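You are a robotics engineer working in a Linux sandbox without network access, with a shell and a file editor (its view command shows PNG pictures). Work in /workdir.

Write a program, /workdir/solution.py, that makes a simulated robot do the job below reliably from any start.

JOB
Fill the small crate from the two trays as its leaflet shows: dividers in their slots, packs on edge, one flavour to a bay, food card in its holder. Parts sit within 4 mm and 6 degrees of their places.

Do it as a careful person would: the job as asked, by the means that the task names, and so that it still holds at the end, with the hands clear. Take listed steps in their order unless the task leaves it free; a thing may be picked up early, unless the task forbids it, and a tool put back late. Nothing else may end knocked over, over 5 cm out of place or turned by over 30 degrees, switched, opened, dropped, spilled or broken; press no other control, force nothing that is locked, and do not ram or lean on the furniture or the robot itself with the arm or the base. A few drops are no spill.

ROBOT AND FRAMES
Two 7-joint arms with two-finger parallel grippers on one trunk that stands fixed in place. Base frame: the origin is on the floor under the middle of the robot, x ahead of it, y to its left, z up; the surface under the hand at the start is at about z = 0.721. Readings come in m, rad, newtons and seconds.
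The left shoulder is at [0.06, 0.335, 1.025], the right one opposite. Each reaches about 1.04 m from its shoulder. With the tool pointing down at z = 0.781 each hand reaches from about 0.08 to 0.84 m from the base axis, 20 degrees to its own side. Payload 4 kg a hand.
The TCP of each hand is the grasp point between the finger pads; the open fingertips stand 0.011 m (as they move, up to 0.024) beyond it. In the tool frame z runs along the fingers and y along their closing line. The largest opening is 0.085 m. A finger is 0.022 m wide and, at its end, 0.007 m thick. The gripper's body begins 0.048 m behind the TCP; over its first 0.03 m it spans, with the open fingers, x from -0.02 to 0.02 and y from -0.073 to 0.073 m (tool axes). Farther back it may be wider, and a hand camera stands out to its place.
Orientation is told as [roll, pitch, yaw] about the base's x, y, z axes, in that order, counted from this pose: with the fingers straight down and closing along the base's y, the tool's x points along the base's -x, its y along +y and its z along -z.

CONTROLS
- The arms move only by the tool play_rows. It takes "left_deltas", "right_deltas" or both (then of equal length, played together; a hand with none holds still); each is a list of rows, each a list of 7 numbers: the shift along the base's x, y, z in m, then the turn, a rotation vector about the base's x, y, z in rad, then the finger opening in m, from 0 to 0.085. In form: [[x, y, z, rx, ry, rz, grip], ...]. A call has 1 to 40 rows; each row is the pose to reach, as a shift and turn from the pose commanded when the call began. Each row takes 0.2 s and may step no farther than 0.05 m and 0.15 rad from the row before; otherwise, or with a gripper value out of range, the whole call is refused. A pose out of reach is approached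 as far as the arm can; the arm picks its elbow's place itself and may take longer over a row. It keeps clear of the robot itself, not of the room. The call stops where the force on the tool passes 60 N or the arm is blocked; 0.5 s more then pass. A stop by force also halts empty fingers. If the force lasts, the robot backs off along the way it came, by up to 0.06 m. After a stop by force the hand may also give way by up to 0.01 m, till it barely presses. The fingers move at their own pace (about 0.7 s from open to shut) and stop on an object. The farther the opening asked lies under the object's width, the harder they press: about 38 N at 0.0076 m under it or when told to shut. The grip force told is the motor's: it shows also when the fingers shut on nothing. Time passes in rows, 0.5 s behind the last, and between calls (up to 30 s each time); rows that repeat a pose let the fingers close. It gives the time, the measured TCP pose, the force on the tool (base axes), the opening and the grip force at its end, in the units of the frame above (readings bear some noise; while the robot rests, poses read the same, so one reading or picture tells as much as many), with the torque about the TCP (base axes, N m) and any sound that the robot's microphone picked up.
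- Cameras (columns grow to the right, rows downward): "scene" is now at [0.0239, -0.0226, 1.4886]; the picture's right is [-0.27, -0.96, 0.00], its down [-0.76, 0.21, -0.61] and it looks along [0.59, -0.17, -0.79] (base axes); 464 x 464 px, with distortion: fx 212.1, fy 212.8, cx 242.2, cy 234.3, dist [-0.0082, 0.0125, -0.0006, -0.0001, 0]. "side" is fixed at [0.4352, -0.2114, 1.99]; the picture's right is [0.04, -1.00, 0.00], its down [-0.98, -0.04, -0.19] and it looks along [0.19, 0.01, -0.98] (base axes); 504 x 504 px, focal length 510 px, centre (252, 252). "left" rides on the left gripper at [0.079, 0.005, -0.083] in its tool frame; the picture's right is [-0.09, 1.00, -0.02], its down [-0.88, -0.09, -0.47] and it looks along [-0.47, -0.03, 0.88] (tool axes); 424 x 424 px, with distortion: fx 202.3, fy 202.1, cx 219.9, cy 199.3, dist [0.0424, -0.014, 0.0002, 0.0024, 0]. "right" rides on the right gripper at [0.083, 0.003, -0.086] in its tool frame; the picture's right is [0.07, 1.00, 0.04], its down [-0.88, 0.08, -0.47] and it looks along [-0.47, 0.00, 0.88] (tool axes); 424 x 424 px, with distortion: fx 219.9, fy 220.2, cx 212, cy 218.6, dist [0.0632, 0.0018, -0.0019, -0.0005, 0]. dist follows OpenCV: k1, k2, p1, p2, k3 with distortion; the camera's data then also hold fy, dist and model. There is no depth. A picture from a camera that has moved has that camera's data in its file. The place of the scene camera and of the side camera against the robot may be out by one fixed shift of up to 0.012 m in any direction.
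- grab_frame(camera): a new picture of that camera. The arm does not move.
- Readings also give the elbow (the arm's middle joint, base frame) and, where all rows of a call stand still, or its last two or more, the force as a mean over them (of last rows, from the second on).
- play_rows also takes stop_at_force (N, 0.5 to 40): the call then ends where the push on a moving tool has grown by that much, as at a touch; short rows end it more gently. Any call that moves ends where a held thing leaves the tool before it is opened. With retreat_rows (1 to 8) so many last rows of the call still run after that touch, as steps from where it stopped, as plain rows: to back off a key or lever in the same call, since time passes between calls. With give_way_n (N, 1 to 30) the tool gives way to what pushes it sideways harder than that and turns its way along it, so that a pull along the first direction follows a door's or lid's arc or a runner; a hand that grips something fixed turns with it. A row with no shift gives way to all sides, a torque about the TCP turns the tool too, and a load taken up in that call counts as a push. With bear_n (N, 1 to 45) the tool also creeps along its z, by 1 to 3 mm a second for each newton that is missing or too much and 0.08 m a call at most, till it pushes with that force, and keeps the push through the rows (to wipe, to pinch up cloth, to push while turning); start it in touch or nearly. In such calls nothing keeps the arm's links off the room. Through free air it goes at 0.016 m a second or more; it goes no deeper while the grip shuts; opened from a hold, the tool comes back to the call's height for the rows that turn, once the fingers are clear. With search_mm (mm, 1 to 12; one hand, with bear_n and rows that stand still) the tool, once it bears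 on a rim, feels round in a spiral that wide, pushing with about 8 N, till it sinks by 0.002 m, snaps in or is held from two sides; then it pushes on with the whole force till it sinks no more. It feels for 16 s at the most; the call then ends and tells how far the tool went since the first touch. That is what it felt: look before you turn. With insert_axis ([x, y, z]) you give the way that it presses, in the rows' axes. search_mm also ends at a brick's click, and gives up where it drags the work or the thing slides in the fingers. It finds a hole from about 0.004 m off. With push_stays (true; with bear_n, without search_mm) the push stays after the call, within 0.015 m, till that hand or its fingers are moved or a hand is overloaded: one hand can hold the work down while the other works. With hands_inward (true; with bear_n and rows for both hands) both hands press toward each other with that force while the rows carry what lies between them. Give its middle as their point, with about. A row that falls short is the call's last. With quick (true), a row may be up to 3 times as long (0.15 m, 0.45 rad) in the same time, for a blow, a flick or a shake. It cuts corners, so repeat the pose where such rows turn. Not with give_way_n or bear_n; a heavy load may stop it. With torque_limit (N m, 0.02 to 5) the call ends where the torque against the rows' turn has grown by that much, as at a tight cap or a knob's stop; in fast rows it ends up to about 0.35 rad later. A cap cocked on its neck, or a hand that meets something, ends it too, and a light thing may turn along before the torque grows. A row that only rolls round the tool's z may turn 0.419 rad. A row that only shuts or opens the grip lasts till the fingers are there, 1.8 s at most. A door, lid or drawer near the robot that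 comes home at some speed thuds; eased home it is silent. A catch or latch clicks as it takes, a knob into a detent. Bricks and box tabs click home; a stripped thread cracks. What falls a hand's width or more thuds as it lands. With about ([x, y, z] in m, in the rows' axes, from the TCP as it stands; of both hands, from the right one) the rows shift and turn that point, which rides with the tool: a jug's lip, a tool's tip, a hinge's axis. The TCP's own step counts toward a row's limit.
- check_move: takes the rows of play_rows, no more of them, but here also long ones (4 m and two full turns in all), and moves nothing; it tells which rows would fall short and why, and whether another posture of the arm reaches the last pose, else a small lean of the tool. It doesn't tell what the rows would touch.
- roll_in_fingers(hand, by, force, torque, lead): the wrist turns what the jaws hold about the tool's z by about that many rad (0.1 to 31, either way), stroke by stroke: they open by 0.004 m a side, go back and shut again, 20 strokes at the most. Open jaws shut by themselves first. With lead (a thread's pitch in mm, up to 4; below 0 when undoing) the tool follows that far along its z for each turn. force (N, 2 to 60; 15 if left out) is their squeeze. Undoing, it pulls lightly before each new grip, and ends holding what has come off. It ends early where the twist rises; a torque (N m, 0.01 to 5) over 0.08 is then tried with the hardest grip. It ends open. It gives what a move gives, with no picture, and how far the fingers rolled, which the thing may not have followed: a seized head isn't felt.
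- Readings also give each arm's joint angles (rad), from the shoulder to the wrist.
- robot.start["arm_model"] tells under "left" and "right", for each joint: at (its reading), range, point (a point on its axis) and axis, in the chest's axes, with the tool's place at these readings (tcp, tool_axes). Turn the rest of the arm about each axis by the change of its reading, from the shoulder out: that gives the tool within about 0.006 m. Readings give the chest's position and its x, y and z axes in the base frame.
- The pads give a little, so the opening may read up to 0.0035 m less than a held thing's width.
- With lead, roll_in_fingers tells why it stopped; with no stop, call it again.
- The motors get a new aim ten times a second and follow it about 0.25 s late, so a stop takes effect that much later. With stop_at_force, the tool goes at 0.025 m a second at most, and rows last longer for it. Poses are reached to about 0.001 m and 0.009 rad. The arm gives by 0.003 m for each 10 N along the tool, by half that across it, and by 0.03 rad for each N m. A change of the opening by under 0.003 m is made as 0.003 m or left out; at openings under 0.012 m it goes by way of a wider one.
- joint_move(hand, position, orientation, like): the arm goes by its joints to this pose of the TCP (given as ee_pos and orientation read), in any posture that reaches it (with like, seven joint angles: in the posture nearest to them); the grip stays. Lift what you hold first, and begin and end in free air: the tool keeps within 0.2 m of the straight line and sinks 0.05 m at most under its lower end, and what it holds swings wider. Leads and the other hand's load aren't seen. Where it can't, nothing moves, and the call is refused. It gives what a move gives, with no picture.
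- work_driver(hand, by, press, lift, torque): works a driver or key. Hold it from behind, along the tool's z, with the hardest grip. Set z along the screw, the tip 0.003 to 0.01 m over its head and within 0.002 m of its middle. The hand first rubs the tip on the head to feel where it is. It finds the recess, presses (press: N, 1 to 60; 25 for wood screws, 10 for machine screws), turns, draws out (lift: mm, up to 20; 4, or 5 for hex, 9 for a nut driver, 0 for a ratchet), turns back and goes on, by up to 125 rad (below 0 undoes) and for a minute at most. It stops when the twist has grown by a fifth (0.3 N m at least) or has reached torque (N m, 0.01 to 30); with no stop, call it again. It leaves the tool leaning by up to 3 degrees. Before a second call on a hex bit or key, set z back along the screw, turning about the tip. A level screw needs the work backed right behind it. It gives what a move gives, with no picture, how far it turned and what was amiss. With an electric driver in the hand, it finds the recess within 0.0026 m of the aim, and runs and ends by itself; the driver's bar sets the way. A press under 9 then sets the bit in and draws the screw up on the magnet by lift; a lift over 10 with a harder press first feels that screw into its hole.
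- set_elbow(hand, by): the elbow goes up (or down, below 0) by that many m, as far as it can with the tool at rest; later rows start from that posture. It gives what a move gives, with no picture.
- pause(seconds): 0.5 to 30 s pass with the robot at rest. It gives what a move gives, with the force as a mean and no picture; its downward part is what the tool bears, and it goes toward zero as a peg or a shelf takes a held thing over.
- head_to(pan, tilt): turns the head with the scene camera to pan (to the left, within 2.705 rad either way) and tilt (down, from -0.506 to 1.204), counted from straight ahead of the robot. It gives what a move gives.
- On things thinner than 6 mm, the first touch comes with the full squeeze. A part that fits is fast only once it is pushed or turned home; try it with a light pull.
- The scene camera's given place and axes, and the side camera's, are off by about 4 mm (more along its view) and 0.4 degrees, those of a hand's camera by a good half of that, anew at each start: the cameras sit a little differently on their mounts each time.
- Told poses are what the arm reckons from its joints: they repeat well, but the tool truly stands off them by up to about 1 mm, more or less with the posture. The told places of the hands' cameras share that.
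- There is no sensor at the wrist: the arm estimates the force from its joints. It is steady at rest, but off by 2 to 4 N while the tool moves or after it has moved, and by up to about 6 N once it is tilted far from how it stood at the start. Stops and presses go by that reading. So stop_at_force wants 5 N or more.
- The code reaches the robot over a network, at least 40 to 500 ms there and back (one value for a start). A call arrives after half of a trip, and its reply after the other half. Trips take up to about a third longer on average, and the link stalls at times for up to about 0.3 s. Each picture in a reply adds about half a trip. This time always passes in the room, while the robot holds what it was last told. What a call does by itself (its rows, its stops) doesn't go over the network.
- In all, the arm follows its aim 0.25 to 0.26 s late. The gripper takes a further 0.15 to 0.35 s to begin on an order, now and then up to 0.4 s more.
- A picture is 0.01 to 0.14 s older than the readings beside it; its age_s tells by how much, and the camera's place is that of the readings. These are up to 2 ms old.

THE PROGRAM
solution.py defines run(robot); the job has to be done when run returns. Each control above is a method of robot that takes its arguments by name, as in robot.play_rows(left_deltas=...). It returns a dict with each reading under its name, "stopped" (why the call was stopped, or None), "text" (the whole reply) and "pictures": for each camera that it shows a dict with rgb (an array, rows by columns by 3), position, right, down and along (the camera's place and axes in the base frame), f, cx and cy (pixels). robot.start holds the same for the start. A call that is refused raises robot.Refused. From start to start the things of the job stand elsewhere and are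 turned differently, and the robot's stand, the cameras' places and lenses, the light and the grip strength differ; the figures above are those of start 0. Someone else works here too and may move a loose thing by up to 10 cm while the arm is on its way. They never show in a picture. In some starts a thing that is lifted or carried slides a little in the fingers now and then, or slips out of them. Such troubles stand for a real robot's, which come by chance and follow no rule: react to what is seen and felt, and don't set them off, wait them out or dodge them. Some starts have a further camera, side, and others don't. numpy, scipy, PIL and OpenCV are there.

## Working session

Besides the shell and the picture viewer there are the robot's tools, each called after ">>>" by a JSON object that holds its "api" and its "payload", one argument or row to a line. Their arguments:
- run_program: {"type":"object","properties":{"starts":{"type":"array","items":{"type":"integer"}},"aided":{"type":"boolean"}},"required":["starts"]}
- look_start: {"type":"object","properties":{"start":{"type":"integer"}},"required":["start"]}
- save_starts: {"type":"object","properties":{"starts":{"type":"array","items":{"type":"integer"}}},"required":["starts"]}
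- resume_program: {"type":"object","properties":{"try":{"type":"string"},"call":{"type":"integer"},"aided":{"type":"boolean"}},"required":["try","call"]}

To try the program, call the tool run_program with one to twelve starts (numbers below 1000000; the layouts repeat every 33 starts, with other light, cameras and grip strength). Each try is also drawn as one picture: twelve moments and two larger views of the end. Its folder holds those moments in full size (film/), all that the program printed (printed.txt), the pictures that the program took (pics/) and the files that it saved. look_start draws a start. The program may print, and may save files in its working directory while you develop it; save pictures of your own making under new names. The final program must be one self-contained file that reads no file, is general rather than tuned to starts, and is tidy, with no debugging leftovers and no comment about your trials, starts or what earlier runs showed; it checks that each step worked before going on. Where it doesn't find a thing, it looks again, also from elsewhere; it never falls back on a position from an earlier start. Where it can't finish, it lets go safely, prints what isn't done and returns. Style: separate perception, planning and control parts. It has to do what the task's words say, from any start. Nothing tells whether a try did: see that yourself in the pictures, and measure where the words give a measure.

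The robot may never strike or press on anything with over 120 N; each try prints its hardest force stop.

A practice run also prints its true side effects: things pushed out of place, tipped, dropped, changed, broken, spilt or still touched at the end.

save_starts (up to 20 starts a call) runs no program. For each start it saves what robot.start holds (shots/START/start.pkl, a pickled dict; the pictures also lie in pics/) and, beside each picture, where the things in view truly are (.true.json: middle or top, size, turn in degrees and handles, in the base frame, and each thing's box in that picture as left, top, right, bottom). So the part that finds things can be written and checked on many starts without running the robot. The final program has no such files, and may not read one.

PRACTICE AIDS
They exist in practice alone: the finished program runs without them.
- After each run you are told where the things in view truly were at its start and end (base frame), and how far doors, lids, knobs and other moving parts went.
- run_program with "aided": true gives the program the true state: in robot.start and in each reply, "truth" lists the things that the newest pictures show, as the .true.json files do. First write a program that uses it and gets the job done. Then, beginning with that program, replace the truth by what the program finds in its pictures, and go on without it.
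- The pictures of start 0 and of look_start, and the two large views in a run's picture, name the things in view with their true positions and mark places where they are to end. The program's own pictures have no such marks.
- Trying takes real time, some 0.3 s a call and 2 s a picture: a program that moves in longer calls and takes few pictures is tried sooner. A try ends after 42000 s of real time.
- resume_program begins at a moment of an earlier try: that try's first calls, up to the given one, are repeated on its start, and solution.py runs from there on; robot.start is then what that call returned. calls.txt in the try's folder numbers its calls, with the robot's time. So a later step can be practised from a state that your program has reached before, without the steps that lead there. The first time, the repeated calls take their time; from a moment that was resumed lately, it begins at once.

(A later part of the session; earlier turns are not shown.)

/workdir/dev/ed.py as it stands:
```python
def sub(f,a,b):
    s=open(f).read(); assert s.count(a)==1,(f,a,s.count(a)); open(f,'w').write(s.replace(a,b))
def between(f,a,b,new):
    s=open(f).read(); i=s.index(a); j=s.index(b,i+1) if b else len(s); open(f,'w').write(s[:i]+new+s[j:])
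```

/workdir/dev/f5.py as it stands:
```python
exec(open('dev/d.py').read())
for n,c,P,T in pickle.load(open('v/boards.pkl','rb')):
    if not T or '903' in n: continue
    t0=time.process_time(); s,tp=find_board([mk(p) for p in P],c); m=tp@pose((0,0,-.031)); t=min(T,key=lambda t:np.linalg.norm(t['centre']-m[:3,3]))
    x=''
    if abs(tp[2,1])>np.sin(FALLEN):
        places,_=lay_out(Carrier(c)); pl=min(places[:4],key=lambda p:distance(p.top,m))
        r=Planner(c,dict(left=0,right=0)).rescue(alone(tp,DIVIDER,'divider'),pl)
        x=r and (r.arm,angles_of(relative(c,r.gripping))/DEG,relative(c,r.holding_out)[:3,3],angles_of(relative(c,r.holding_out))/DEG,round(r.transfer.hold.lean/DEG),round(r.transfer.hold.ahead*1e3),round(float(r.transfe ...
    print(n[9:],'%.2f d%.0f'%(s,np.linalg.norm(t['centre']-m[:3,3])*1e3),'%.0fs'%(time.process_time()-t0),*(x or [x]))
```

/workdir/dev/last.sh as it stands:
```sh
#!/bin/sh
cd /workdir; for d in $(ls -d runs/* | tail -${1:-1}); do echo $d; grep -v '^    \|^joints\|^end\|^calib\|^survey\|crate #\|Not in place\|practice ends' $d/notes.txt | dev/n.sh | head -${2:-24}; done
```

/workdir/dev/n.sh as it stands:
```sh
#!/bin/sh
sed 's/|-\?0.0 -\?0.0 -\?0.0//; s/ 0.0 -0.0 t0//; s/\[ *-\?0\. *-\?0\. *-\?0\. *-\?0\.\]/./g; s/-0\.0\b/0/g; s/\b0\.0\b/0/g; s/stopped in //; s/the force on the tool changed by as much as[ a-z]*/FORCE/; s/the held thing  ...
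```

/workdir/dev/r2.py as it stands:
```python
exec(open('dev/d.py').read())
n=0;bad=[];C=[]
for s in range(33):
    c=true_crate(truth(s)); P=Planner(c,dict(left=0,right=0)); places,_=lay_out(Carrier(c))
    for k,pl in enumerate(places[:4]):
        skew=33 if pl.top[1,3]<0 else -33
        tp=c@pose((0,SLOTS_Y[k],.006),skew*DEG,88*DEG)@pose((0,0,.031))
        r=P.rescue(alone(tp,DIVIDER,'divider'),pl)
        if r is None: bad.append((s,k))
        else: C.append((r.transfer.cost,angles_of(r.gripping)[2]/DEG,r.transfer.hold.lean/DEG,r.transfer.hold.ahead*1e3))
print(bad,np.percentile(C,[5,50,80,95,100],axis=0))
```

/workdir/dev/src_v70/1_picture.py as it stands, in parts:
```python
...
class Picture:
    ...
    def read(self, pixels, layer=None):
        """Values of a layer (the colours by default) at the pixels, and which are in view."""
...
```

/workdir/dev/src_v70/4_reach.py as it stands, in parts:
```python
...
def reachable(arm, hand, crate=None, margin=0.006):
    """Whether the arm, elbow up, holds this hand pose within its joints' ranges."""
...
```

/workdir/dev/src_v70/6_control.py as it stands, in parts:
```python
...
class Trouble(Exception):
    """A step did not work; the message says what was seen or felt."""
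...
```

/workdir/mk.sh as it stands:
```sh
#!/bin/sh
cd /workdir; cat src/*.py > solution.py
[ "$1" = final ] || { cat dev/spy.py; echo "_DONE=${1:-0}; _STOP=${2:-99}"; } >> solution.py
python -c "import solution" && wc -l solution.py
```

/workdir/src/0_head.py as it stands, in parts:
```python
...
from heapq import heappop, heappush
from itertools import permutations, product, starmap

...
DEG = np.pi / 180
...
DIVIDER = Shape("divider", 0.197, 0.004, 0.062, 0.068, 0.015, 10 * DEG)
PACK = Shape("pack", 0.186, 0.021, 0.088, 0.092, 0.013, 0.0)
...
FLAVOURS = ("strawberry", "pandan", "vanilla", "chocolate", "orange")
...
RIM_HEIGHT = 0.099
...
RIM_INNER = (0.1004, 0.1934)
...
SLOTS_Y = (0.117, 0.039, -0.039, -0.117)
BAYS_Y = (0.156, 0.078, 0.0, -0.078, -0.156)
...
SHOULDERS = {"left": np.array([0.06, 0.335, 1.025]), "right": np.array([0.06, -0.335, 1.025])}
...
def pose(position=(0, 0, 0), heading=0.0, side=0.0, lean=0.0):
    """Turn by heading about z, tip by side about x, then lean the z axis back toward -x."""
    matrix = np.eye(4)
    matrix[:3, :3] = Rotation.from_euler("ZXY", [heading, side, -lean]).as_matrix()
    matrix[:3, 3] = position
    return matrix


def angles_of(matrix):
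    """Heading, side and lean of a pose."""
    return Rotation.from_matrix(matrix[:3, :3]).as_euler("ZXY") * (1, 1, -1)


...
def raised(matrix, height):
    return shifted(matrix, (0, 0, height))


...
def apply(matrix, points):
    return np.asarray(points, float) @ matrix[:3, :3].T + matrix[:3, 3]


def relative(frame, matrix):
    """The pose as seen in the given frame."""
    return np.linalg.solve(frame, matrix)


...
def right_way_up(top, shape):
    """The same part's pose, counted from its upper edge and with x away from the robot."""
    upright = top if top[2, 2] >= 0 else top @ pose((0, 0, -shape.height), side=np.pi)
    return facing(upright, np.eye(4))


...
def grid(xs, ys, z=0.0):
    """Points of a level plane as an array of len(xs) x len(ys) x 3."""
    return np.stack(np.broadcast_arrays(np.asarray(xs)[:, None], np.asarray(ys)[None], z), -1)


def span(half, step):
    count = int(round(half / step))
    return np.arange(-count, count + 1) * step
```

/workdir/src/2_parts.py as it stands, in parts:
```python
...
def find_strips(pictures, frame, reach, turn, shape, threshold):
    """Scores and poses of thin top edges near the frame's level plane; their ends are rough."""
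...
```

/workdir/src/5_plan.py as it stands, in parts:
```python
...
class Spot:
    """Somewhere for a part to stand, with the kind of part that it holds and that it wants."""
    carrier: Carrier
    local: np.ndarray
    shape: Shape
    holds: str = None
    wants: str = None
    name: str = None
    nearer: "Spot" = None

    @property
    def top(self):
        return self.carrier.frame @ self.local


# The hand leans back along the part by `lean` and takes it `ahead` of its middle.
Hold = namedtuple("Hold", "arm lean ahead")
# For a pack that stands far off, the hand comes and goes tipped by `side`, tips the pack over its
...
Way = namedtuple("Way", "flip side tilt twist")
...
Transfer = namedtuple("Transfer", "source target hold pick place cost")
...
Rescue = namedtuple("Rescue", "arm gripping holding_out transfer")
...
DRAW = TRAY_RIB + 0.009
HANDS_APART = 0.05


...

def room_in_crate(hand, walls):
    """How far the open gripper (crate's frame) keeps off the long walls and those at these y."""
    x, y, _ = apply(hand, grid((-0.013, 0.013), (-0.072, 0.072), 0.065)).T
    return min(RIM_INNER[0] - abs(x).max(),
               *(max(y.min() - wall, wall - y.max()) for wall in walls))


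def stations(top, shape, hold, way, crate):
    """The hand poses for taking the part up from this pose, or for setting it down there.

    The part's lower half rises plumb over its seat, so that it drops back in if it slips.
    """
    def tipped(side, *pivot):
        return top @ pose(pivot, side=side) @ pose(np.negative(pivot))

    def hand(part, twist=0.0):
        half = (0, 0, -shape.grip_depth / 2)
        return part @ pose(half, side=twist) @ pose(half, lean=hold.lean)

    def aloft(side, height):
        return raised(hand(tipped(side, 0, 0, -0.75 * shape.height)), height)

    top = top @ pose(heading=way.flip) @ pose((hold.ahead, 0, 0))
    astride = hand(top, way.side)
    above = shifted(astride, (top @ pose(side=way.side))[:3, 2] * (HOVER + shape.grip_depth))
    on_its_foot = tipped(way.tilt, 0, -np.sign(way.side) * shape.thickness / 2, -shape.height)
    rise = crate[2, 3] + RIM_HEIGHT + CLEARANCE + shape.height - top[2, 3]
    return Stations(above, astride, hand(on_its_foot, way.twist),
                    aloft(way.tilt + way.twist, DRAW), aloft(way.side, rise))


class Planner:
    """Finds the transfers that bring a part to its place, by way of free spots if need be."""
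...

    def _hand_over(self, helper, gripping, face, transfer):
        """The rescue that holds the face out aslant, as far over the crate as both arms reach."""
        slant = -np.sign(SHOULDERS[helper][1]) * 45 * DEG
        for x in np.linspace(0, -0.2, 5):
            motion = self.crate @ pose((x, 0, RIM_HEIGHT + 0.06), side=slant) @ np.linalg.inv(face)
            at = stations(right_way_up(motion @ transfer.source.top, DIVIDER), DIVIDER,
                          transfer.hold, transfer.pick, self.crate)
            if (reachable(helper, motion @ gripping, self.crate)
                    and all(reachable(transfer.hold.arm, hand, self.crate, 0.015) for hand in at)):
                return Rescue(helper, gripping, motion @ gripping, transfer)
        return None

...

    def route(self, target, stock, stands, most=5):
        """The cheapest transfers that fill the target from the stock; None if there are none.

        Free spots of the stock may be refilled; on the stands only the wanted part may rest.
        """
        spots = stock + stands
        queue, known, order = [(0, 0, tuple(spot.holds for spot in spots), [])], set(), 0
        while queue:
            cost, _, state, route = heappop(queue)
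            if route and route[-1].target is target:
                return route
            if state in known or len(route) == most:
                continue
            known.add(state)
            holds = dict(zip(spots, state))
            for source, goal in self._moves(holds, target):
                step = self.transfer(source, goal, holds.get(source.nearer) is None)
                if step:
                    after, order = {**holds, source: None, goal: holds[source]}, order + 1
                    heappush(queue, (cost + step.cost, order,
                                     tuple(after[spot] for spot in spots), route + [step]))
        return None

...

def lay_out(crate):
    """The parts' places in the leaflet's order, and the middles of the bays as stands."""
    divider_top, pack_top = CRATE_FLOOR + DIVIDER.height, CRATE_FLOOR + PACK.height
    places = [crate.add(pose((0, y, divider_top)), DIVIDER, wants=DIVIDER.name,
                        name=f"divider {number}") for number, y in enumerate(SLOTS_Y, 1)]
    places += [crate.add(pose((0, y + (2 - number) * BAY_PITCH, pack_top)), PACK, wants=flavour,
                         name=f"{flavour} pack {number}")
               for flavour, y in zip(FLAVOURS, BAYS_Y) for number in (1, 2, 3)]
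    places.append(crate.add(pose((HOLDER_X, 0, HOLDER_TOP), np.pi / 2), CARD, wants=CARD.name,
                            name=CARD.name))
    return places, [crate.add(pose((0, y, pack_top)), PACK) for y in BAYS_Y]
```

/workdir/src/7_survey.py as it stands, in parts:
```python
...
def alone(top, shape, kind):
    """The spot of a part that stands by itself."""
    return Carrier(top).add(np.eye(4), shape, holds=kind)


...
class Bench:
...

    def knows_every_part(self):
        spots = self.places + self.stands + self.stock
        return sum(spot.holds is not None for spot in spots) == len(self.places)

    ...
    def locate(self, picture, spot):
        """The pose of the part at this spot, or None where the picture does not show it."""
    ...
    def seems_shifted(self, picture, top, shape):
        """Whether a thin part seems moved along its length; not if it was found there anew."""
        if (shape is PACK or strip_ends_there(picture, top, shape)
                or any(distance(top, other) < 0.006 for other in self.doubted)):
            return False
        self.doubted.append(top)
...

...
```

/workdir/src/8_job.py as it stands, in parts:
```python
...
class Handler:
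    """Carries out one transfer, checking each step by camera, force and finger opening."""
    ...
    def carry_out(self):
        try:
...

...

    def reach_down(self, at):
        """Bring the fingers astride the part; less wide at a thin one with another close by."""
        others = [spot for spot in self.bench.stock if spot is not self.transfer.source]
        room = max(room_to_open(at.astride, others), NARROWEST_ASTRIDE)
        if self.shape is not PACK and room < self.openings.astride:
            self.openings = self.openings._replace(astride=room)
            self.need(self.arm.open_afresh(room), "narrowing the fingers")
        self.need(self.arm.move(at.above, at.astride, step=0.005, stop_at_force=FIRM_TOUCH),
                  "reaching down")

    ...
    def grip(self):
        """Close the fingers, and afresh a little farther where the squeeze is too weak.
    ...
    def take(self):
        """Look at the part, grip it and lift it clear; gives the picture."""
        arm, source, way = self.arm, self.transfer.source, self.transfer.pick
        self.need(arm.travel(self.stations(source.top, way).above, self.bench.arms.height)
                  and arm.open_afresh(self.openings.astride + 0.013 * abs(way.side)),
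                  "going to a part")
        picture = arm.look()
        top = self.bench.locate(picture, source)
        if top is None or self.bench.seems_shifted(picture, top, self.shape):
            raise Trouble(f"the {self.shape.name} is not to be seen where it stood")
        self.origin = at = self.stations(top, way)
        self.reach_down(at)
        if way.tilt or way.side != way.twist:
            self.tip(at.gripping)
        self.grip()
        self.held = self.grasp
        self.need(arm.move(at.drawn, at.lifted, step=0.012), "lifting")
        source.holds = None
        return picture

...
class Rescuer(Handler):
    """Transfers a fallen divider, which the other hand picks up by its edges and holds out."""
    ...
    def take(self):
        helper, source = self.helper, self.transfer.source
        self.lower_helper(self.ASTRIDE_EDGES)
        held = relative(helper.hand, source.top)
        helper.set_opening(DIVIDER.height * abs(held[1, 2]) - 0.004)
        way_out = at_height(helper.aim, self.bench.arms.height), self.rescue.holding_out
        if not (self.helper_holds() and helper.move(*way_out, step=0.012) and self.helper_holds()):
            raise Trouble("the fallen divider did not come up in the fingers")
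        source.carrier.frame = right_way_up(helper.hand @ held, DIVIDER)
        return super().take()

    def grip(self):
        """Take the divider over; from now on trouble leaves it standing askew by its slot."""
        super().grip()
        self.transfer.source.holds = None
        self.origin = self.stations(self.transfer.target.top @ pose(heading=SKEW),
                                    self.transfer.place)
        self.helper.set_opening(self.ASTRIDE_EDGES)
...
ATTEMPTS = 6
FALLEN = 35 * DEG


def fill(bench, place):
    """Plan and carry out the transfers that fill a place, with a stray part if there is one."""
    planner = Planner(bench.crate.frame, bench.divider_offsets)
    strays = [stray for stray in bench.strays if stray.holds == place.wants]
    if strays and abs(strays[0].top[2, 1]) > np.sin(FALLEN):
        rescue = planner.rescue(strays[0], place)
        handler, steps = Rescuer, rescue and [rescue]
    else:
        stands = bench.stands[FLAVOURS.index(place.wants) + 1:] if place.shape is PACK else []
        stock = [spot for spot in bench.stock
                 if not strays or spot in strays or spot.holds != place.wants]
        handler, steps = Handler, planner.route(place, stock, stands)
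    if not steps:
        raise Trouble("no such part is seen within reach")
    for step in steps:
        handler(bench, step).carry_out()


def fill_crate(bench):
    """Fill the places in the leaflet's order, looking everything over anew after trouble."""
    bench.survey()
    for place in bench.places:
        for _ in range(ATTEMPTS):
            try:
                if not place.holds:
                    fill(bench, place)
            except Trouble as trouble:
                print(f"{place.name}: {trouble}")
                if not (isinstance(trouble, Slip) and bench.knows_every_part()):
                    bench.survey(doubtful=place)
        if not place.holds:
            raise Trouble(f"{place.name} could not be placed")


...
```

>>> {"api": "resume_program", "payload": {
  "try": "071_start902",
  "call": 85,
  "aided": true
}}

```text
start 902: the program ran to its end; ended at 396 s after 74 calls; force stops 0; side effects: none; picture: runs/074_start902/film.png
truly, at the start (base frame, m): small blue crate middle [0.711, 0.022, 0.771], turned -94.0 degrees; card divider middle [0.544, 0.154, 0.758], turned -92.0 degrees; card divider middle [0.52, -0.061, 0.758], turned 83.0 degrees; card divider middle [0.515, 0.156, 0.758], turned -92.0 degrees; card divider middle [0.489, -0.067, 0.758], turned 84.0 degrees; food card middle [0.481, 0.049, 0.762], turned 88.0 degrees; vanilla tray pack middle [0.511, 0.41, 0.769], turned -86.0 degrees; strawberry tray pack middle [0.551, 0.413, 0.769], turned -86.0 degrees; pandan tray pack middle [0.591, 0.416, 0.769], turned -86.0 degrees; chocolate tray pack middle [0.63, 0.419, 0.769], turned -86.0 degrees; strawberry tray pack middle [0.67, 0.422, 0.769], turned -86.0 degrees; orange tray pack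 middle [0.71, 0.425, 0.769], turned -86.0 degrees; vanilla tray pack middle [0.75, 0.427, 0.769], turned 94.0 degrees; pandan tray pack middle [0.553, -0.297, 0.769], turned 86.0 degrees; chocolate tray pack middle [0.473, -0.29, 0.769], turned 85.0 degrees; pandan tray pack middle [0.513, -0.293, 0.769], turned 85.0 degrees
truly, at the end (base frame, m): small blue crate middle [0.711, 0.022, 0.771], turned -94.0 degrees; card divider middle [0.719, 0.061, 0.756], turned 176.0 degrees; card divider middle [0.52, -0.061, 0.758], turned 83.0 degrees; card divider middle [0.724, 0.139, 0.756], turned 175.0 degrees; card divider middle [0.713, -0.018, 0.756], turned -4.0 degrees; food card middle [0.481, 0.049, 0.762], turned 88.0 degrees; vanilla tray pack middle [0.511, 0.41, 0.769], turned -86.0 degrees; strawberry tray pack middle [0.551, 0.413, 0.769], turned -86.0 degrees; pandan tray pack middle [0.591, 0.416, 0.769], turned -86.0 degrees; chocolate tray pack middle [0.63, 0.419, 0.769], turned -86.0 degrees; strawberry tray pack middle [0.67, 0.422, 0.769], turned -86.0 degrees; orange tray pack middle [0.71, 0.425, 0.769], turned -86.0 degrees; vanilla tray pack middle [0.75, 0.427, 0.769], turned 94.0 degrees; pandan tray pack middle [0.553, -0.297, 0.769], turned 86.0 degrees; chocolate tray pack middle [0.473, -0.29, 0.769], turned 85.0 degrees; pandan tray pack middle [0.513, -0.293, 0.769], turned 85.0 degrees
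Stopped: practice ends
Not in place: divider 4, strawberry pack 1, strawberry pack 2, strawberry pack 3, pandan pack 1, pandan pack 2
```

>>> {"api": "resume_program", "payload": {
  "try": "070_start877",
  "call": 92,
  "aided": true
}}

```text
start 877: the program ran to its end; ended at 1703 s after 492 calls; force stops 0; side effects: none; picture: runs/075_start877/film.png
truly, at the start (base frame, m): small blue crate middle [0.766, -0.211, 0.762], turned -99.0 degrees; card divider middle [0.628, -0.08, 0.749], turned -99.0 degrees; card divider middle [0.594, -0.293, 0.749], turned 81.0 degrees; card divider middle [0.6, -0.075, 0.749], turned -99.0 degrees; card divider middle [0.566, -0.288, 0.749], turned 81.0 degrees; food card middle [0.564, -0.169, 0.753], turned 83.0 degrees; vanilla tray pack middle [0.624, 0.171, 0.76], turned -99.0 degrees; strawberry tray pack middle [0.664, 0.164, 0.76], turned -99.0 degrees; pandan tray pack middle [0.703, 0.158, 0.76], turned -99.0 degrees; chocolate tray pack middle [0.743, 0.151, 0.76], turned -99.0 degrees; strawberry tray pack middle [0.782, 0.145, 0.76], turned -99.0 degrees; orange tray pack middle [0.822, 0.138, 0.76], turned -99.0 degrees; vanilla tray pack middle [0.861, 0.131, 0.76], turned 81.0 degrees; pandan tray pack middle [0.9, 0.125, 0.76], turned 81.0 degrees; chocolate tray pack middle [0.543, -0.529, 0.76], turned 83.0 degrees; pandan tray pack middle [0.742, -0.552, 0.76], turned 83.0 degrees
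truly, at the end (base frame, m): small blue crate middle [0.762, -0.217, 0.762], turned -97.0 degrees; card divider middle [0.627, -0.08, 0.749], turned -99.0 degrees; card divider middle [0.771, -0.179, 0.747], turned -7.0 degrees; card divider middle [0.757, -0.272, 0.753], turned -173.0 degrees; card divider middle [0.78, -0.101, 0.747], turned -7.0 degrees; food card middle [0.563, -0.169, 0.753], turned 83.0 degrees; vanilla tray pack middle [0.624, 0.171, 0.76], turned -99.0 degrees; strawberry tray pack middle [0.664, 0.164, 0.76], turned -99.0 degrees; pandan tray pack middle [0.703, 0.158, 0.76], turned -99.0 degrees; chocolate tray pack middle [0.743, 0.151, 0.76], turned -99.0 degrees; strawberry tray pack middle [0.782, 0.145, 0.76], turned -99.0 degrees; orange tray pack middle [0.822, 0.138, 0.76], turned -99.0 degrees; vanilla tray pack middle [0.861, 0.131, 0.76], turned 81.0 degrees; pandan tray pack middle [0.9, 0.125, 0.76], turned 81.0 degrees; chocolate tray pack middle [0.543, -0.529, 0.76], turned 83.0 degrees; pandan tray pack middle [0.742, -0.552, 0.76], turned 83.0 degrees
divider 3: reaching down: stopped in row 16 (left hand): the force on the tool changed by as much as was asked
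divider 3: reaching down: stopped in row 13 (left hand): the force on the tool changed by as much as was asked
divider 3: reaching down: stopped in row 12 (left hand): the force on the tool changed by as much as was asked
divider 3: reaching down: stopped in row 13 (left hand): the force on the tool changed by as much as was asked
divider 3: reaching down: stopped in row 15 (left hand): the force on the tool changed by as much as was asked
divider 3: no such part is seen within reach
Stopped: divider 3 could not be placed
Not in place: divider 3, divider 4, strawberry pack 1, strawberry pack 2, strawberry pack 3, pandan pack 1, pa
```

>>> {"api": "resume_program", "payload": {
  "try": "071_start904",
  "call": 85,
  "aided": true
}}

```text
start 904: the program ran to its end; ended at 364 s after 64 calls; force stops 0; side effects: none; picture: runs/076_start904/film.png
truly, at the start (base frame, m): small blue crate middle [0.745, -0.075, 0.765], turned -93.0 degrees; card divider middle [0.594, 0.042, 0.752], turned -93.0 degrees; card divider middle [0.582, -0.173, 0.752], turned 87.0 degrees; card divider middle [0.565, 0.044, 0.752], turned -93.0 degrees; card divider middle [0.553, -0.172, 0.752], turned 87.0 degrees; food card middle [0.541, -0.059, 0.756], turned 85.0 degrees; vanilla tray pack middle [0.567, 0.333, 0.763], turned -100.0 degrees; strawberry tray pack middle [0.607, 0.326, 0.763], turned -100.0 degrees; pandan tray pack middle [0.646, 0.32, 0.763], turned -100.0 degrees; chocolate tray pack middle [0.686, 0.313, 0.763], turned -100.0 degrees; strawberry tray pack middle [0.725, 0.306, 0.763], turned -100.0 degrees; orange tray pack middle [0.765, 0.3, 0.763], turned -100.0 degrees; vanilla tray pack middle [0.598, -0.405, 0.763],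 turned 87.0 degrees; pandan tray pack middle [0.638, -0.407, 0.763], turned 87.0 degrees; chocolate tray pack middle [0.518, -0.402, 0.763], turned 88.0 degrees; pandan tray pack middle [0.717, -0.41, 0.763], turned -92.0 degrees
truly, at the end (base frame, m): small blue crate middle [0.745, -0.075, 0.765], turned -93.0 degrees; card divider middle [0.594, 0.042, 0.752], turned -94.0 degrees; card divider middle [0.747, -0.113, 0.75], turned -3.0 degrees; card divider middle [0.756, 0.042, 0.75], turned 176.0 degrees; card divider middle [0.752, -0.036, 0.75], turned -3.0 degrees; food card middle [0.54, -0.059, 0.756], turned 85.0 degrees; vanilla tray pack middle [0.567, 0.333, 0.763], turned -100.0 degrees; strawberry tray pack middle [0.607, 0.326, 0.763], turned -100.0 degrees; pandan tray pack middle [0.646, 0.32, 0.763], turned -100.0 degrees; chocolate tray pack middle [0.686, 0.313, 0.763], turned -100.0 degrees; strawberry tray pack middle [0.725, 0.306, 0.763], turned -100.0 degrees; orange tray pack middle [0.765, 0.3, 0.763], turned -100.0 degrees; vanilla tray pack middle [0.598, -0.405, 0.763], turned 87.0 degrees; pandan tray pack middle [0.638, -0.407, 0.763], turned 87.0 degrees; chocolate tray pack middle [0.518, -0.402, 0.763], turned 88.0 degrees; pandan tray pack middle [0.717, -0.41, 0.763], turned -92.0 degrees
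Stopped: practice ends
Not in place: divider 4, strawberry pack 1, strawberry pack 2, strawberry pack 3, pandan pack 1, pandan pack 2
```

>>> {"api": "resume_program", "payload": {
  "try": "071_start908",
  "call": 84,
  "aided": true
}}

```text
start 908: the program ran to its end; ended at 391 s after 79 calls; force stops 0; side effects: none; picture: runs/077_start908/film.png
truly, at the start (base frame, m): small blue crate middle [0.639, 0.217, 0.768], turned -76.0 degrees; card divider middle [0.46, 0.282, 0.755], turned -76.0 degrees; card divider middle [0.514, 0.073, 0.755], turned 104.0 degrees; card divider middle [0.432, 0.275, 0.755], turned -76.0 degrees; card divider middle [0.472, 0.069, 0.755], turned 103.0 degrees; food card middle [0.431, 0.163, 0.759], turned 104.0 degrees; vanilla tray pack middle [0.36, 0.501, 0.766], turned -76.0 degrees; strawberry tray pack middle [0.398, 0.511, 0.766], turned -76.0 degrees; pandan tray pack middle [0.437, 0.521, 0.766], turned -76.0 degrees; chocolate tray pack middle [0.476, 0.531, 0.766], turned -76.0 degrees; strawberry tray pack middle [0.515, 0.541, 0.766], turned -76.0 degrees; orange tray pack middle [0.553, 0.551, 0.766], turned -76.0 degrees; vanilla tray pack middle [0.718, -0.114, 0.766], turned -67.0 degrees; pandan tray pack middle [0.571, -0.177, 0.766], turned -67.0 degrees; chocolate tray pack middle [0.534, -0.193, 0.766], turned 114.0 degrees; pandan tray pack middle [0.645, -0.146, 0.766], turned -67.0 degrees
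truly, at the end (base frame, m): small blue crate middle [0.639, 0.217, 0.768], turned -76.0 degrees; card divider middle [0.634, 0.256, 0.753], turned -166.0 degrees; card divider middle [0.514, 0.073, 0.755], turned 104.0 degrees; card divider middle [0.614, 0.331, 0.753], turned -165.0 degrees; card divider middle [0.653, 0.181, 0.753], turned -166.0 degrees; food card middle [0.431, 0.163, 0.759], turned 104.0 degrees; vanilla tray pack middle [0.36, 0.501, 0.766], turned -76.0 degrees; strawberry tray pack middle [0.398, 0.511, 0.766], turned -76.0 degrees; pandan tray pack middle [0.437, 0.521, 0.766], turned -76.0 degrees; chocolate tray pack middle [0.476, 0.531, 0.766], turned -76.0 degrees; strawberry tray pack middle [0.515, 0.541, 0.766], turned -76.0 degrees; orange tray pack middle [0.553, 0.551, 0.766], turned -76.0 degrees; vanilla tray pack middle [0.718, -0.114, 0.766], turned -67.0 degrees; pandan tray pack middle [0.571, -0.177, 0.766], turned -67.0 degrees; chocolate tray pack middle [0.534, -0.193, 0.766], turned 114.0 degrees; pandan tray pack middle [0.645, -0.146, 0.766], turned -67.0 degrees
Stopped: practice ends
Not in place: divider 4, strawberry pack 1, strawberry pack 2, strawberry pack 3, pandan pack 1, pandan pack 2
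```

```bash
cd /workdir && dev/last.sh 4 22
```

```text
runs/074_start902
T call 49 t 318.9 divider left lean 20 ahead 50 . . [-22. -36.] > [ 0. -39.]
RESCUE right -2.8 -60.0 -9.4|38.4 1.0 1.5 out 0 10.1 148.6|0 44.0 0 cost 0.35
 ! 51 right t 332.3 row 39 (right hand): FORCE[] [1.0, 1.8, 3.3] tip [ -3. -61. 20.]
 helper True w 62.0 f 19 -2.1 -60.7 -1.0|38.0 0.1 1.4
 helper True w 62.0 f 18 1.0 9.5 148.3|-0.3 44.0 -0.1
 locate #22 0 -1.0 0|1.8 0 0
 held #23 1.5 0 0 w 4.0 f 25 TRUE card 1.5 0.1 0|0.3 0.1 -0.2 t180
 locate #24 divider 3 0 -0.5 0 TRUE card 1.1 0.4 0.3|0.4 0 0 t180
runs/075_start877
T call 49 t 406.3 divider left lean 45 ahead -10 . . [ -9. -11.] > [ -0. -39.]
RESCUE right -64.3 -54.4 38.8|15.3 13.1 -9.3 out -160.0 11.2 141.4|0 32.3 5.0 cost 1.65
 helper True w 60.8 f 19 -64.1 -54.4 39.3|15.5 13.2 -9.5
 helper True w 60.4 f 18 -160.2 11.3 141.5|0.1 32.0 4.9
 locate #22 -0.1 2.0 0|2.4 0 0
 ! 58 left t 441.5 row 16 (left hand): FORCE[] [0.3, -0.4, 0] tip [-126. 40. 196.]
 helper True w 60.4 f 18 -160.2 11.3 141.5|0.1 32.0 4.9
PRINT divider 3: reaching down: row 16 (left hand): FORCE; the commanded pose now lies on the row's line, as far along as the tool got
 locate #34 divider 3 NONE
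 locate #35 divider 3 NONE
 locate #36 divider 3 NONE
 locate #37 divider 3 NONE
 locate #38 divider 3 NONE
T call 124 t 620.4 divider left lean 45 ahead -10 . . [ -8. -13.] > [ -0. -39.]
RESCUE right -65.0 -53.0 36.3|14.1 14.7 -8.3 out -160.0 11.1 140.3|0 30.7 5.0 cost 1.65
 helper True w 60.4 f 19 -65.3 -53.2 35.9|13.9 14.9 -8.5
 helper True w 60.4 f 18 -160.4 10.7 140.9|0 30.7 4.9
 locate #49 0 1.5 0|1.2 0 0
 ! 134 left t 663.9 row 13 (left hand): FORCE[] [-1.7, -0.1, 1.5] tip [-124. 41. 198.]
 helper True w 60.4 f 18 -160.4 10.7 140.9|0 30.7 4.9
 ! 140 right t 684.5 row 27 (right hand): FORCE[] [1.0, 0.2, 0.8] tip [-61. -62. 59.]
PRINT divider 3: reaching down: row 13 (left hand): FORCE(hand on the other arm); the commanded pose now lies on the row's line, as far along as the t
runs/076_start904
T call 48 t 319.7 divider right lean 10 . . [ -4. -37.] > [ 0. -39.]
 locate #22 0 -0.5 0 TRUE card 16.9 -0.9 -5.0|0.1 0.8 -31.5 t32
 held #23 -1.5 0 0 w 3.8 f 26 TRUE card -0.4 -1.0 -0.8|-0.5 0.1 0 t0
 locate #24 divider 3 0 0.5 0 TRUE card 1.0 -0.4 0|0.5
runs/077_start908
T call 48 t 297.6 divider right lean 25 ahead 50 . . [ 17. -17.] > [ -0. -39.]
RESCUE left 0.6 -42.4 -10.5|-32.5 1.2 -0.1 out 0 -10.6 148.9|0 -46.2 0 cost 0.44
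 ! 51 left t 318.5 row 39 (left hand): FORCE[] [0, -0.7, 0.3] tip [ 0. -43. 20.]
 helper True w 62.2 f 20 0 -42.7 -0.8|-32.5 1.2 -0.1
 helper True w 62.2 f 20 0 -10.0 149.0|-0.4 -46.2 0.2
 locate #22 0 1.5 0
 held #23 -1.2 0 0 w 4.1 f 38 TRUE card -1.1 0.2 0.3|-0.4 0.1 -0.2 t179
 locate #24 divider 3 NONE
 locate #25 divider 3 NONE
 locate #26 divider 3 0 0 0 TRUE card -0.2 0.6 0.6|-0.5 0 0 t180
```

```bash
cd /workdir && python - <<'E'
exec(open('dev/ed.py').read())
f='src/5_plan.py'
sub(f,'HANDS_APART = 0.05\n','')
between(f,'    def _hand_over','    def route(','')
sub(f,'''
def lay_out(''','''
class RescuePlanner(Planner):
    """Finds how one hand picks a fallen divider up by its edges and hands it to the other."""

    EdgeGrip = namedtuple("EdgeGrip", "hold hand cost")

    def __init__(self, crate, fallen, target):
        super().__init__(crate, {})
        self.fallen, self.target = fallen, target
        self.face = fallen.top @ pose((0, 0, -DIVIDER.height / 2),
                                      side=-np.sign(fallen.top[2, 1]) * np.pi / 2)

    def _crowding(self, hand):
        """By how much the open gripper comes too near to a wall or to a divider in its slot."""
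        walls = [RIM_INNER[1], -RIM_INNER[1], *(y for y in SLOTS_Y if y > self.target.local[1, 3])]
        x, y, _ = apply(relative(self.crate, hand), grid((-0.013, 0.013), (-0.08, 0.08), 0.065)).T
        return max(0, abs(x).max() - RIM_INNER[0],
                   *(min(wall - y.min(), y.max() - wall) for wall in walls))

    def _edge_grips(self):
        """The hand tips half as far as the face slants, so that both pads meet an edge."""
        slant = angles_of(self.face)[1]
        depth = 0.014 + abs(slant) * DIVIDER.height / 4
        for hold in starmap(Hold, product(SHOULDERS, self.LEANS, span(0.06, 0.01))):
            hand = (self.face @ pose((hold.ahead, 0, 0), side=-slant / 2)
                    @ pose((0, 0, -depth), lean=hold.lean))
            if all(reachable(hold.arm, raised(hand, rise), self.crate) for rise in (0, 0.15)):
                cost = 100 * self._crowding(hand) + 10 * abs(hold.ahead) + 3 * hold.lean
                yield self.EdgeGrip(hold, hand, cost)

    def _transfers(self):
        leans = self.LEANS[self.LEANS >= DIVIDER.least_lean]
        for hold in starmap(Hold, product(SHOULDERS, leans, np.linspace(0.01, 0.06, 6))):
            place = self.way(self.target, hold, self.UPRIGHT)
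            if place:
                yield Transfer(self.fallen, self.target, hold, Way(0, 0, 0, 0), place[1],
                               5 * hold.ahead + hold.lean)

    def _hand_over(self, grip, transfer):
        """Hold the face out aslant, as far over the crate as both arms reach."""
        near, far = sorted((grip.hold, transfer.hold), key=lambda hold: hold.ahead)
        if near.arm == far.arm or far.ahead - near.ahead < 0.038 + 0.06 * np.sin(far.lean):
            return None
        helper = grip.hold.arm
        for x in np.linspace(0, -0.2, 5):
            face = pose((x, 0, RIM_HEIGHT + 0.06), side=-np.sign(SHOULDERS[helper][1]) * 45 * DEG)
            motion = self.crate @ face @ np.linalg.inv(self.face)
            at = stations(right_way_up(motion @ self.fallen.top, DIVIDER), DIVIDER,
                          transfer.hold, transfer.pick, self.crate)
            if (reachable(helper, motion @ grip.hand, self.crate)
                    and all(reachable(transfer.hold.arm, hand, self.crate, 0.015) for hand in at)):
                return Rescue(helper, grip.hand, motion @ grip.hand, transfer)
        return None

    def rescue(self):
        """The roomiest and least leaning hand-over; None if there is none."""
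        pairs = sorted(product(self._edge_grips(), self._transfers()),
                       key=lambda pair: pair[0].cost + pair[1].cost)
        return next(filter(None, starmap(self._hand_over, pairs)), None)


def lay_out(''')
between('src/8_job.py','def fill(bench','def fill_crate','''def fill(bench, place):
    """Plan and carry out the transfers that fill a place, with a stray part if there is one."""
    crate = bench.crate.frame
    strays = [stray for stray in bench.strays if stray.holds == place.wants]
    if strays and abs(strays[0].top[2, 1]) > np.sin(FALLEN):
        rescue = RescuePlanner(crate, strays[0], place).rescue()
        if rescue is None:
            raise Trouble("the divider has fallen over where the two hands do not reach")
        Rescuer(bench, rescue).carry_out()
        return
    stands = bench.stands[FLAVOURS.index(place.wants) + 1:] if place.shape is PACK else []
    stock = bench.stock
    if strays:
        stock = [spot for spot in stock if spot.holds != place.wants] + strays
    route = Planner(crate, bench.divider_offsets).route(place, stock, stands)
    if route is None:
        raise Trouble("no such part is seen within reach")
    for transfer in route:
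        Handler(bench, transfer).carry_out()


''')
sub('dev/f5.py',"Planner(c,dict(left=0,right=0)).rescue(alone(tp,DIVIDER,'divider'),pl)","RescuePlanner(c,alone(tp,DIVIDER,'divider'),pl).rescue()")
sub('dev/r2.py',"P.rescue(alone(tp,DIVIDER,'divider'),pl)","RescuePlanner(c,alone(tp,DIVIDER,'divider'),pl).rescue()")
E
python dev/lint.py; python dev/f5.py | grep 'left\|right\|None'; python dev/r2.py
```

```text
once: ['room_in_crate', 'permutations', 'run']
900 0.69 d2 1s right [28.89 12.68 -0.34] [-0.03  0.01  0.14] [-0.   32.32 -0.  ] 10 20 0.27
901 0.71 d1 1s left [-32.9   -0.41   5.31] [-0.02 -0.01  0.15] [ -0.   -44.59   5.  ] 20 40 0.55
902 0.62 d2 2s right [38.46  1.77  0.93] [-0.04  0.01  0.15] [ 0.   43.24  0.  ] 10 10 0.22
905 0.64 d1 1s right [ 28.28 -14.28   0.64] [-0.13  0.02  0.15] [ 0.   59.28  0.  ] 40 50 0.95
908 0.72 d2 2s left [-32.57   1.15  -0.02] [ 0.05 -0.01  0.15] [ -0.   -46.15   0.  ] 20 10 0.4
877 0.76 d1 1s None
849 0.73 d2 2s right [33.71  1.68  0.51] [-0.04  0.01  0.15] [-0.   43.32 -0.  ] 20 20 0.45
[(0, 2), (0, 3), (19, 2), (19, 3), (21, 3), (23, 2), (23, 3), (32, 3)] [[ 0.27 -0.   10.   10.  ]
 [ 0.64 -0.   20.   50.  ]
 [ 0.82  0.   35.   60.  ]
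 [ 1.    5.   45.   60.  ]
 [ 1.09 10.   45.   60.  ]]
```

```bash
cd /workdir && python - <<'E'
exec(open('dev/ed.py').read())
f='src/5_plan.py'
between(f,'def room_in_crate','def stations(top','')
sub('src/0_head.py','permutations, ','')
between(f,'    def _transfers(self)','    def _hand_over','''    def _transfers(self):
        """Into the slot, or else into the middle of a bay, from where the first hand goes on."""
        spots = [self.target] + [Spot(self.target.carrier, pose((0, y, self.target.local[2, 3])),
                                      DIVIDER) for y in BAYS_Y[1:-1]]
        leans = self.LEANS[self.LEANS >= DIVIDER.least_lean]
        holds = starmap(Hold, product(SHOULDERS, leans, np.linspace(0.01, 0.06, 6)))
        for spot, hold in product(spots, holds):
            place = self.way(spot, hold, self.UPRIGHT)
            if place:
                yield Transfer(self.fallen, spot, hold, Way(0, 0, 0, 0), place[1],
                               5 * hold.ahead + hold.lean + 2 * (spot is not self.target))

''')
between('src/8_job.py','def fill(bench','def fill_crate','''def stand_up(bench, fallen, place):
    """Bring a fallen divider into its place, or else stand it where it can be taken as a stray."""
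    rescue = RescuePlanner(bench.crate.frame, fallen, place).rescue()
    if rescue is None:
        raise Trouble("the divider has fallen over out of the hands' reach")
    Rescuer(bench, rescue).carry_out()
    bench.strays = [] if place.holds else [rescue.transfer.target]


def fill(bench, place):
    """Plan and carry out the transfers that fill a place, with a stray part if there is one."""
    stands = bench.stands[FLAVOURS.index(place.wants) + 1:] if place.shape is PACK else []
    stock = bench.stock
    if any(stray.holds == place.wants for stray in bench.strays):
        stock = [spot for spot in stock if spot.holds != place.wants or spot in bench.strays]
    route = Planner(bench.crate.frame, bench.divider_offsets).route(place, stock, stands)
    if route is None:
        raise Trouble("no such part is seen within reach")
    for transfer in route:
        Handler(bench, transfer).carry_out()


''')
sub('src/8_job.py','''            try:
                if not place.holds:
''','''            try:
                if bench.fallen and not place.holds:
                    stand_up(bench, bench.fallen, place)
                if not place.holds:
''')
sub('src/8_job.py','FALLEN = 35 * DEG\n','')
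sub('src/7_survey.py','''    def knows_every_part''','''    @property
    def fallen(self):
        """The stray divider, if it slants too far to be taken by its faces."""
        return next((spot for spot in self.strays if spot.holds == DIVIDER.name
                     and abs(spot.top[2, 1]) > np.sin(35 * DEG)), None)

    def knows_every_part''')
E
python dev/lint.py; python dev/f5.py | grep '877'; python dev/r2.py; ./mk.sh 2 3
```

```text
once: ['run']
[] [[ 0.27 -0.   10.   10.  ]
 [ 0.65 -0.   20.   50.  ]
 [ 0.85  0.   35.   60.  ]
 [ 2.87  5.   42.25 60.  ]
 [ 3.09 10.   45.   60.  ]]
1906 solution.pyTraceback (most recent call last):
  File "/workdir/dev/f5.py", line 6, in <module>
    if abs(tp[2,1])>np.sin(FALLEN):
                           ^^^^^^
NameError: name 'FALLEN' is not defined
```

>>> {"api": "resume_program", "payload": {
  "try": "070_start877",
  "call": 92,
  "aided": true
}}

```text
start 877: the program ran to its end; ended at 746 s after 163 calls; force stops 0; side effects: none; picture: runs/078_start877/film.png
truly, at the start (base frame, m): small blue crate middle [0.766, -0.211, 0.762], turned -99.0 degrees; card divider middle [0.628, -0.08, 0.749], turned -99.0 degrees; card divider middle [0.594, -0.293, 0.749], turned 81.0 degrees; card divider middle [0.6, -0.075, 0.749], turned -99.0 degrees; card divider middle [0.566, -0.288, 0.749], turned 81.0 degrees; food card middle [0.564, -0.169, 0.753], turned 83.0 degrees; vanilla tray pack middle [0.624, 0.171, 0.76], turned -99.0 degrees; strawberry tray pack middle [0.664, 0.164, 0.76], turned -99.0 degrees; pandan tray pack middle [0.703, 0.158, 0.76], turned -99.0 degrees; chocolate tray pack middle [0.743, 0.151, 0.76], turned -99.0 degrees; strawberry tray pack middle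 [0.782, 0.145, 0.76], turned -99.0 degrees; orange tray pack middle [0.822, 0.138, 0.76], turned -99.0 degrees; vanilla tray pack middle [0.861, 0.131, 0.76], turned 81.0 degrees; pandan tray pack middle [0.9, 0.125, 0.76], turned 81.0 degrees; chocolate tray pack middle [0.543, -0.529, 0.76], turned 83.0 degrees; pandan tray pack middle [0.742, -0.552, 0.76], turned 83.0 degrees
truly, at the end (base frame, m): small blue crate middle [0.764, -0.214, 0.762], turned -97.0 degrees; card divider middle [0.627, -0.08, 0.749], turned -99.0 degrees; card divider middle [0.772, -0.176, 0.747], turned -7.0 degrees; card divider middle [0.764, -0.253, 0.747], turned 173.0 degrees; card divider middle [0.781, -0.098, 0.747], turned -7.0 degrees; food card middle [0.563, -0.169, 0.753], turned 83.0 degrees; vanilla tray pack middle [0.624, 0.171, 0.76], turned -99.0 degrees; strawberry tray pack middle [0.664, 0.164, 0.76], turned -99.0 degrees; pandan tray pack middle [0.703, 0.158, 0.76], turned -99.0 degrees; chocolate tray pack middle [0.743, 0.151, 0.76], turned -99.0 degrees; strawberry tray pack middle [0.782, 0.145, 0.76], turned -99.0 degrees; orange tray pack middle [0.822, 0.138, 0.76], turned -99.0 degrees; vanilla tray pack middle [0.861, 0.131, 0.76], turned 81.0 degrees; pandan tray pack middle [0.9, 0.125, 0.76], turned 81.0 degrees; chocolate tray pack middle [0.543, -0.529, 0.76], turned 83.0 degrees; pandan tray pack middle [0.742, -0.552, 0.76], turned 83.0 degrees
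divider 3: the divider is not to be seen where it stood
Stopped: practice ends
Not in place: divider 4, strawberry pack 1, strawberry pack 2, strawberry pack 3, pandan pack 1, pandan pack 2
```

>>> {"api": "resume_program", "payload": {
  "try": "071_start908",
  "call": 84,
  "aided": true
}}

```text
start 908: the program ran to its end; ended at 390 s after 79 calls; force stops 0; side effects: none; picture: runs/079_start908/film.png
truly, at the start (base frame, m): small blue crate middle [0.639, 0.217, 0.768], turned -76.0 degrees; card divider middle [0.46, 0.282, 0.755], turned -76.0 degrees; card divider middle [0.514, 0.073, 0.755], turned 104.0 degrees; card divider middle [0.432, 0.275, 0.755], turned -76.0 degrees; card divider middle [0.472, 0.069, 0.755], turned 103.0 degrees; food card middle [0.431, 0.163, 0.759], turned 104.0 degrees; vanilla tray pack middle [0.36, 0.501, 0.766], turned -76.0 degrees; strawberry tray pack middle [0.398, 0.511, 0.766], turned -76.0 degrees; pandan tray pack middle [0.437, 0.521, 0.766], turned -76.0 degrees; chocolate tray pack middle [0.476, 0.531, 0.766], turned -76.0 degrees; strawberry tray pack middle [0.515, 0.541, 0.766], turned -76.0 degrees; orange tray pack middle [0.553, 0.551, 0.766], turned -76.0 degrees; vanilla tray pack middle [0.718, -0.114, 0.766], turned -67.0 degrees; pandan tray pack middle [0.571, -0.177, 0.766], turned -67.0 degrees; chocolate tray pack middle [0.534, -0.193, 0.766], turned 114.0 degrees; pandan tray pack middle [0.645, -0.146, 0.766], turned -67.0 degrees
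truly, at the end (base frame, m): small blue crate middle [0.639, 0.217, 0.768], turned -76.0 degrees; card divider middle [0.634, 0.256, 0.753], turned -166.0 degrees; card divider middle [0.514, 0.073, 0.755], turned 104.0 degrees; card divider middle [0.614, 0.331, 0.753], turned -165.0 degrees; card divider middle [0.653, 0.181, 0.753], turned -166.0 degrees; food card middle [0.431, 0.163, 0.759], turned 104.0 degrees; vanilla tray pack middle [0.36, 0.501, 0.766], turned -76.0 degrees; strawberry tray pack middle [0.398, 0.511, 0.766], turned -76.0 degrees; pandan tray pack middle [0.437, 0.521, 0.766], turned -76.0 degrees; chocolate tray pack middle [0.476, 0.531, 0.766], turned -76.0 degrees; strawberry tray pack middle [0.515, 0.541, 0.766], turned -76.0 degrees; orange tray pack middle [0.553, 0.551, 0.766], turned -76.0 degrees; vanilla tray pack middle [0.718, -0.114, 0.766], turned -67.0 degrees; pandan tray pack middle [0.571, -0.177, 0.766], turned -67.0 degrees; chocolate tray pack middle [0.534, -0.193, 0.766], turned 114.0 degrees; pandan tray pack middle [0.645, -0.146, 0.766], turned -67.0 degrees
Stopped: practice ends
Not in place: divider 4, strawberry pack 1, strawberry pack 2, strawberry pack 3, pandan pack 1, pandan pack 2
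```

```bash
cd /workdir && dev/last.sh 2 20
```

```text
runs/078_start877
T call 49 t 404.4 divider left lean 35 ahead 20 . . [ -9. -11.] > [ 0. 78.]
RESCUE right -64.2 -53.9 38.3|15.3 13.2 -8.9 out -60.0 11.2 141.3|0 32.2 5.0 cost 2.71
 helper True w 60.8 f 18 -64.4 -53.9 38.8|15.3 13.4 -8.8
 helper True w 60.4 f 18 -60.7 11.1 141.6|0 32.2 4.9
 locate #22 -0.1 3.0 0|2.4 0 0
 helper True w 60.4 f 18 -60.7 11.1 141.6|0 32.2 4.9
PRINT divider 3: the divider is not to be seen where it stood
 locate #34 divider 3 NONE
 locate #35 divider 3 NONE
 locate #36 divider 3 NONE
 locate #37 divider 3 NONE
 locate #38 divider 3 NONE
T call 123 t 613.6 divider left lean 35 ahead 20 . . [-8. -7.] > [ 0. 78.]
RESCUE right -64.8 -47.6 37.6|13.9 13.5 -8.4 out -60.0 11.1 141.1|0 31.9 5.0 cost 2.71
 helper True w 60.8 f 19 -64.7 -47.7 38.0|14.0 13.7 -8.3
 helper True w 60.4 f 18 -60.2 11.4 141.2|0.2 31.8 5.2
 locate #49 0 1.0 0|2.4 0 0
 held #50 -1.2 0 0 w 4.0 f 35 TRUE card -0.2 0.1 -1.2|0.1 -0.1 -0.1 t179
 locate #51 0 -1.0 0|0.6 0 0 TRUE card 1.9 0.3 -0.1|-0.2 0 0 t180
T call 147 t 699.6 divider right lean 10 . . [ 0. 78.] > [ 0. -39.]
runs/079_start908
T call 48 t 296.6 divider right lean 20 ahead 10 . . [ 18. -17.] > [ 0. -39.]
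RESCUE left 42.8 -69.6 -10.7|-32.9 1.3 -0.3 out 50.0 -10.6 148.8|0 -46.3 0 cost 0.40
 ! 51 left t 318.4 row 39 (left hand): FORCE[] [-0.4, 0.6, -0.9] tip [ 43. -70. 20.]
 helper True w 62.2 f 20 43.7 -69.9 -0.8|-33.1 0.8 0.1
 helper True w 62.2 f 20 49.4 -9.6 149.2|-0.1 -46.4 0.4
 locate #22 0 1.5 0
 held #23 -0.3 0 0 w 4.1 f 38 TRUE card 0.2 0.3 0.2|0.2 0.1 0.1 t180
 locate #24 divider 3 NONE
 locate #25 divider 3 NONE
 locate #26 divider 3 0 0 0 TRUE card 0.1 0.4 0.7|-0.4 0 0 t180
```

```bash
cd /workdir && python - <<'E'
exec(open('dev/ed.py').read())
f='src/8_job.py'
sub(f,'''        top = self.bench.locate(picture, source)
        if top is None or self.bench.seems_shifted(picture, top, self.shape):
''','''        top = self.sight_source(picture)
        if top is None:
''')
sub(f,'''    def reach_down(self''','''    def sight_source(self, picture):
        """The part's pose; None unless the picture shows it where it stood."""
        top = self.bench.locate(picture, self.transfer.source)
        return None if top is None or self.bench.seems_shifted(picture, top, self.shape) else top

    def reach_down(self''')
sub(f,'''        return super().take()

''','''        return super().take()

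    def sight_source(self, picture):
        """Search farther round, since the divider may have turned between the helper's pads."""
        found = find_strips([picture], self.transfer.source.top, (0, 0.012), 6 * DEG, DIVIDER, 0.25)
        return found[0][1] if found else None

''')
sub('dev/f5.py','FALLEN','35*DEG')
E
python dev/lint.py; ./mk.sh 2 3
```

```text
once: ['run']
1916 solution.py
```

>>> {"api": "resume_program", "payload": {
  "try": "070_start849",
  "call": 96,
  "aided": true
}}

```text
start 849: the program ran to its end; ended at 469 s after 73 calls; force stops 0; side effects: none; picture: runs/080_start849/film.png
truly, at the start (base frame, m): small blue crate middle [0.699, -0.074, 0.779], turned -93.0 degrees; card divider middle [0.548, 0.043, 0.766], turned -93.0 degrees; card divider middle [0.536, -0.173, 0.766], turned 87.0 degrees; card divider middle [0.519, 0.045, 0.766], turned -93.0 degrees; card divider middle [0.507, -0.171, 0.766], turned 87.0 degrees; food card middle [0.484, -0.062, 0.77], turned 87.0 degrees; vanilla tray pack middle [0.523, 0.299, 0.777], turned -86.0 degrees; strawberry tray pack middle [0.563, 0.302, 0.777], turned -86.0 degrees; pandan tray pack middle [0.602, 0.305, 0.777], turned -86.0 degrees; chocolate tray pack middle [0.642, 0.307, 0.777], turned -86.0 degrees; strawberry tray pack middle [0.682, 0.31, 0.777], turned -86.0 degrees; orange tray pack middle [0.722, 0.313, 0.777], turned -86.0 degrees; vanilla tray pack middle [0.802, 0.319, 0.777], turned -86.0 degrees; pandan tray pack middle [0.762, 0.314, 0.777], turned -86.0 degrees; chocolate tray pack middle [0.605, -0.416, 0.777], turned 82.0 degrees; pandan tray pack middle [0.526, -0.404, 0.777], turned 82.0 degrees
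truly, at the end (base frame, m): small blue crate middle [0.7, -0.074, 0.779], turned -93.0 degrees; card divider middle [0.548, 0.043, 0.766], turned -93.0 degrees; card divider middle [0.703, -0.113, 0.764], turned -3.0 degrees; card divider middle [0.711, 0.042, 0.764], turned 177.0 degrees; card divider middle [0.708, -0.035, 0.764], turned -3.0 degrees; food card middle [0.484, -0.062, 0.77], turned 87.0 degrees; vanilla tray pack middle [0.523, 0.299, 0.777], turned -86.0 degrees; strawberry tray pack middle [0.563, 0.302, 0.777], turned -86.0 degrees; pandan tray pack middle [0.602, 0.305, 0.777], turned -86.0 degrees; chocolate tray pack middle [0.642, 0.307, 0.777], turned -86.0 degrees; strawberry tray pack middle [0.682, 0.31, 0.777], turned -86.0 degrees; orange tray pack middle [0.722, 0.313, 0.777], turned -86.0 degrees; vanilla tray pack middle [0.802, 0.319, 0.777], turned -86.0 degrees; pandan tray pack middle [0.762, 0.314, 0.777], turned -86.0 degrees; chocolate tray pack middle [0.605, -0.416, 0.777], turned 82.0 degrees; pandan tray pack middle [0.526, -0.404, 0.777], turned 82.0 degrees
Stopped: practice ends
Not in place: divider 4, strawberry pack 1, strawberry pack 2, strawberry pack 3, pandan pack 1, pandan pack 2
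```

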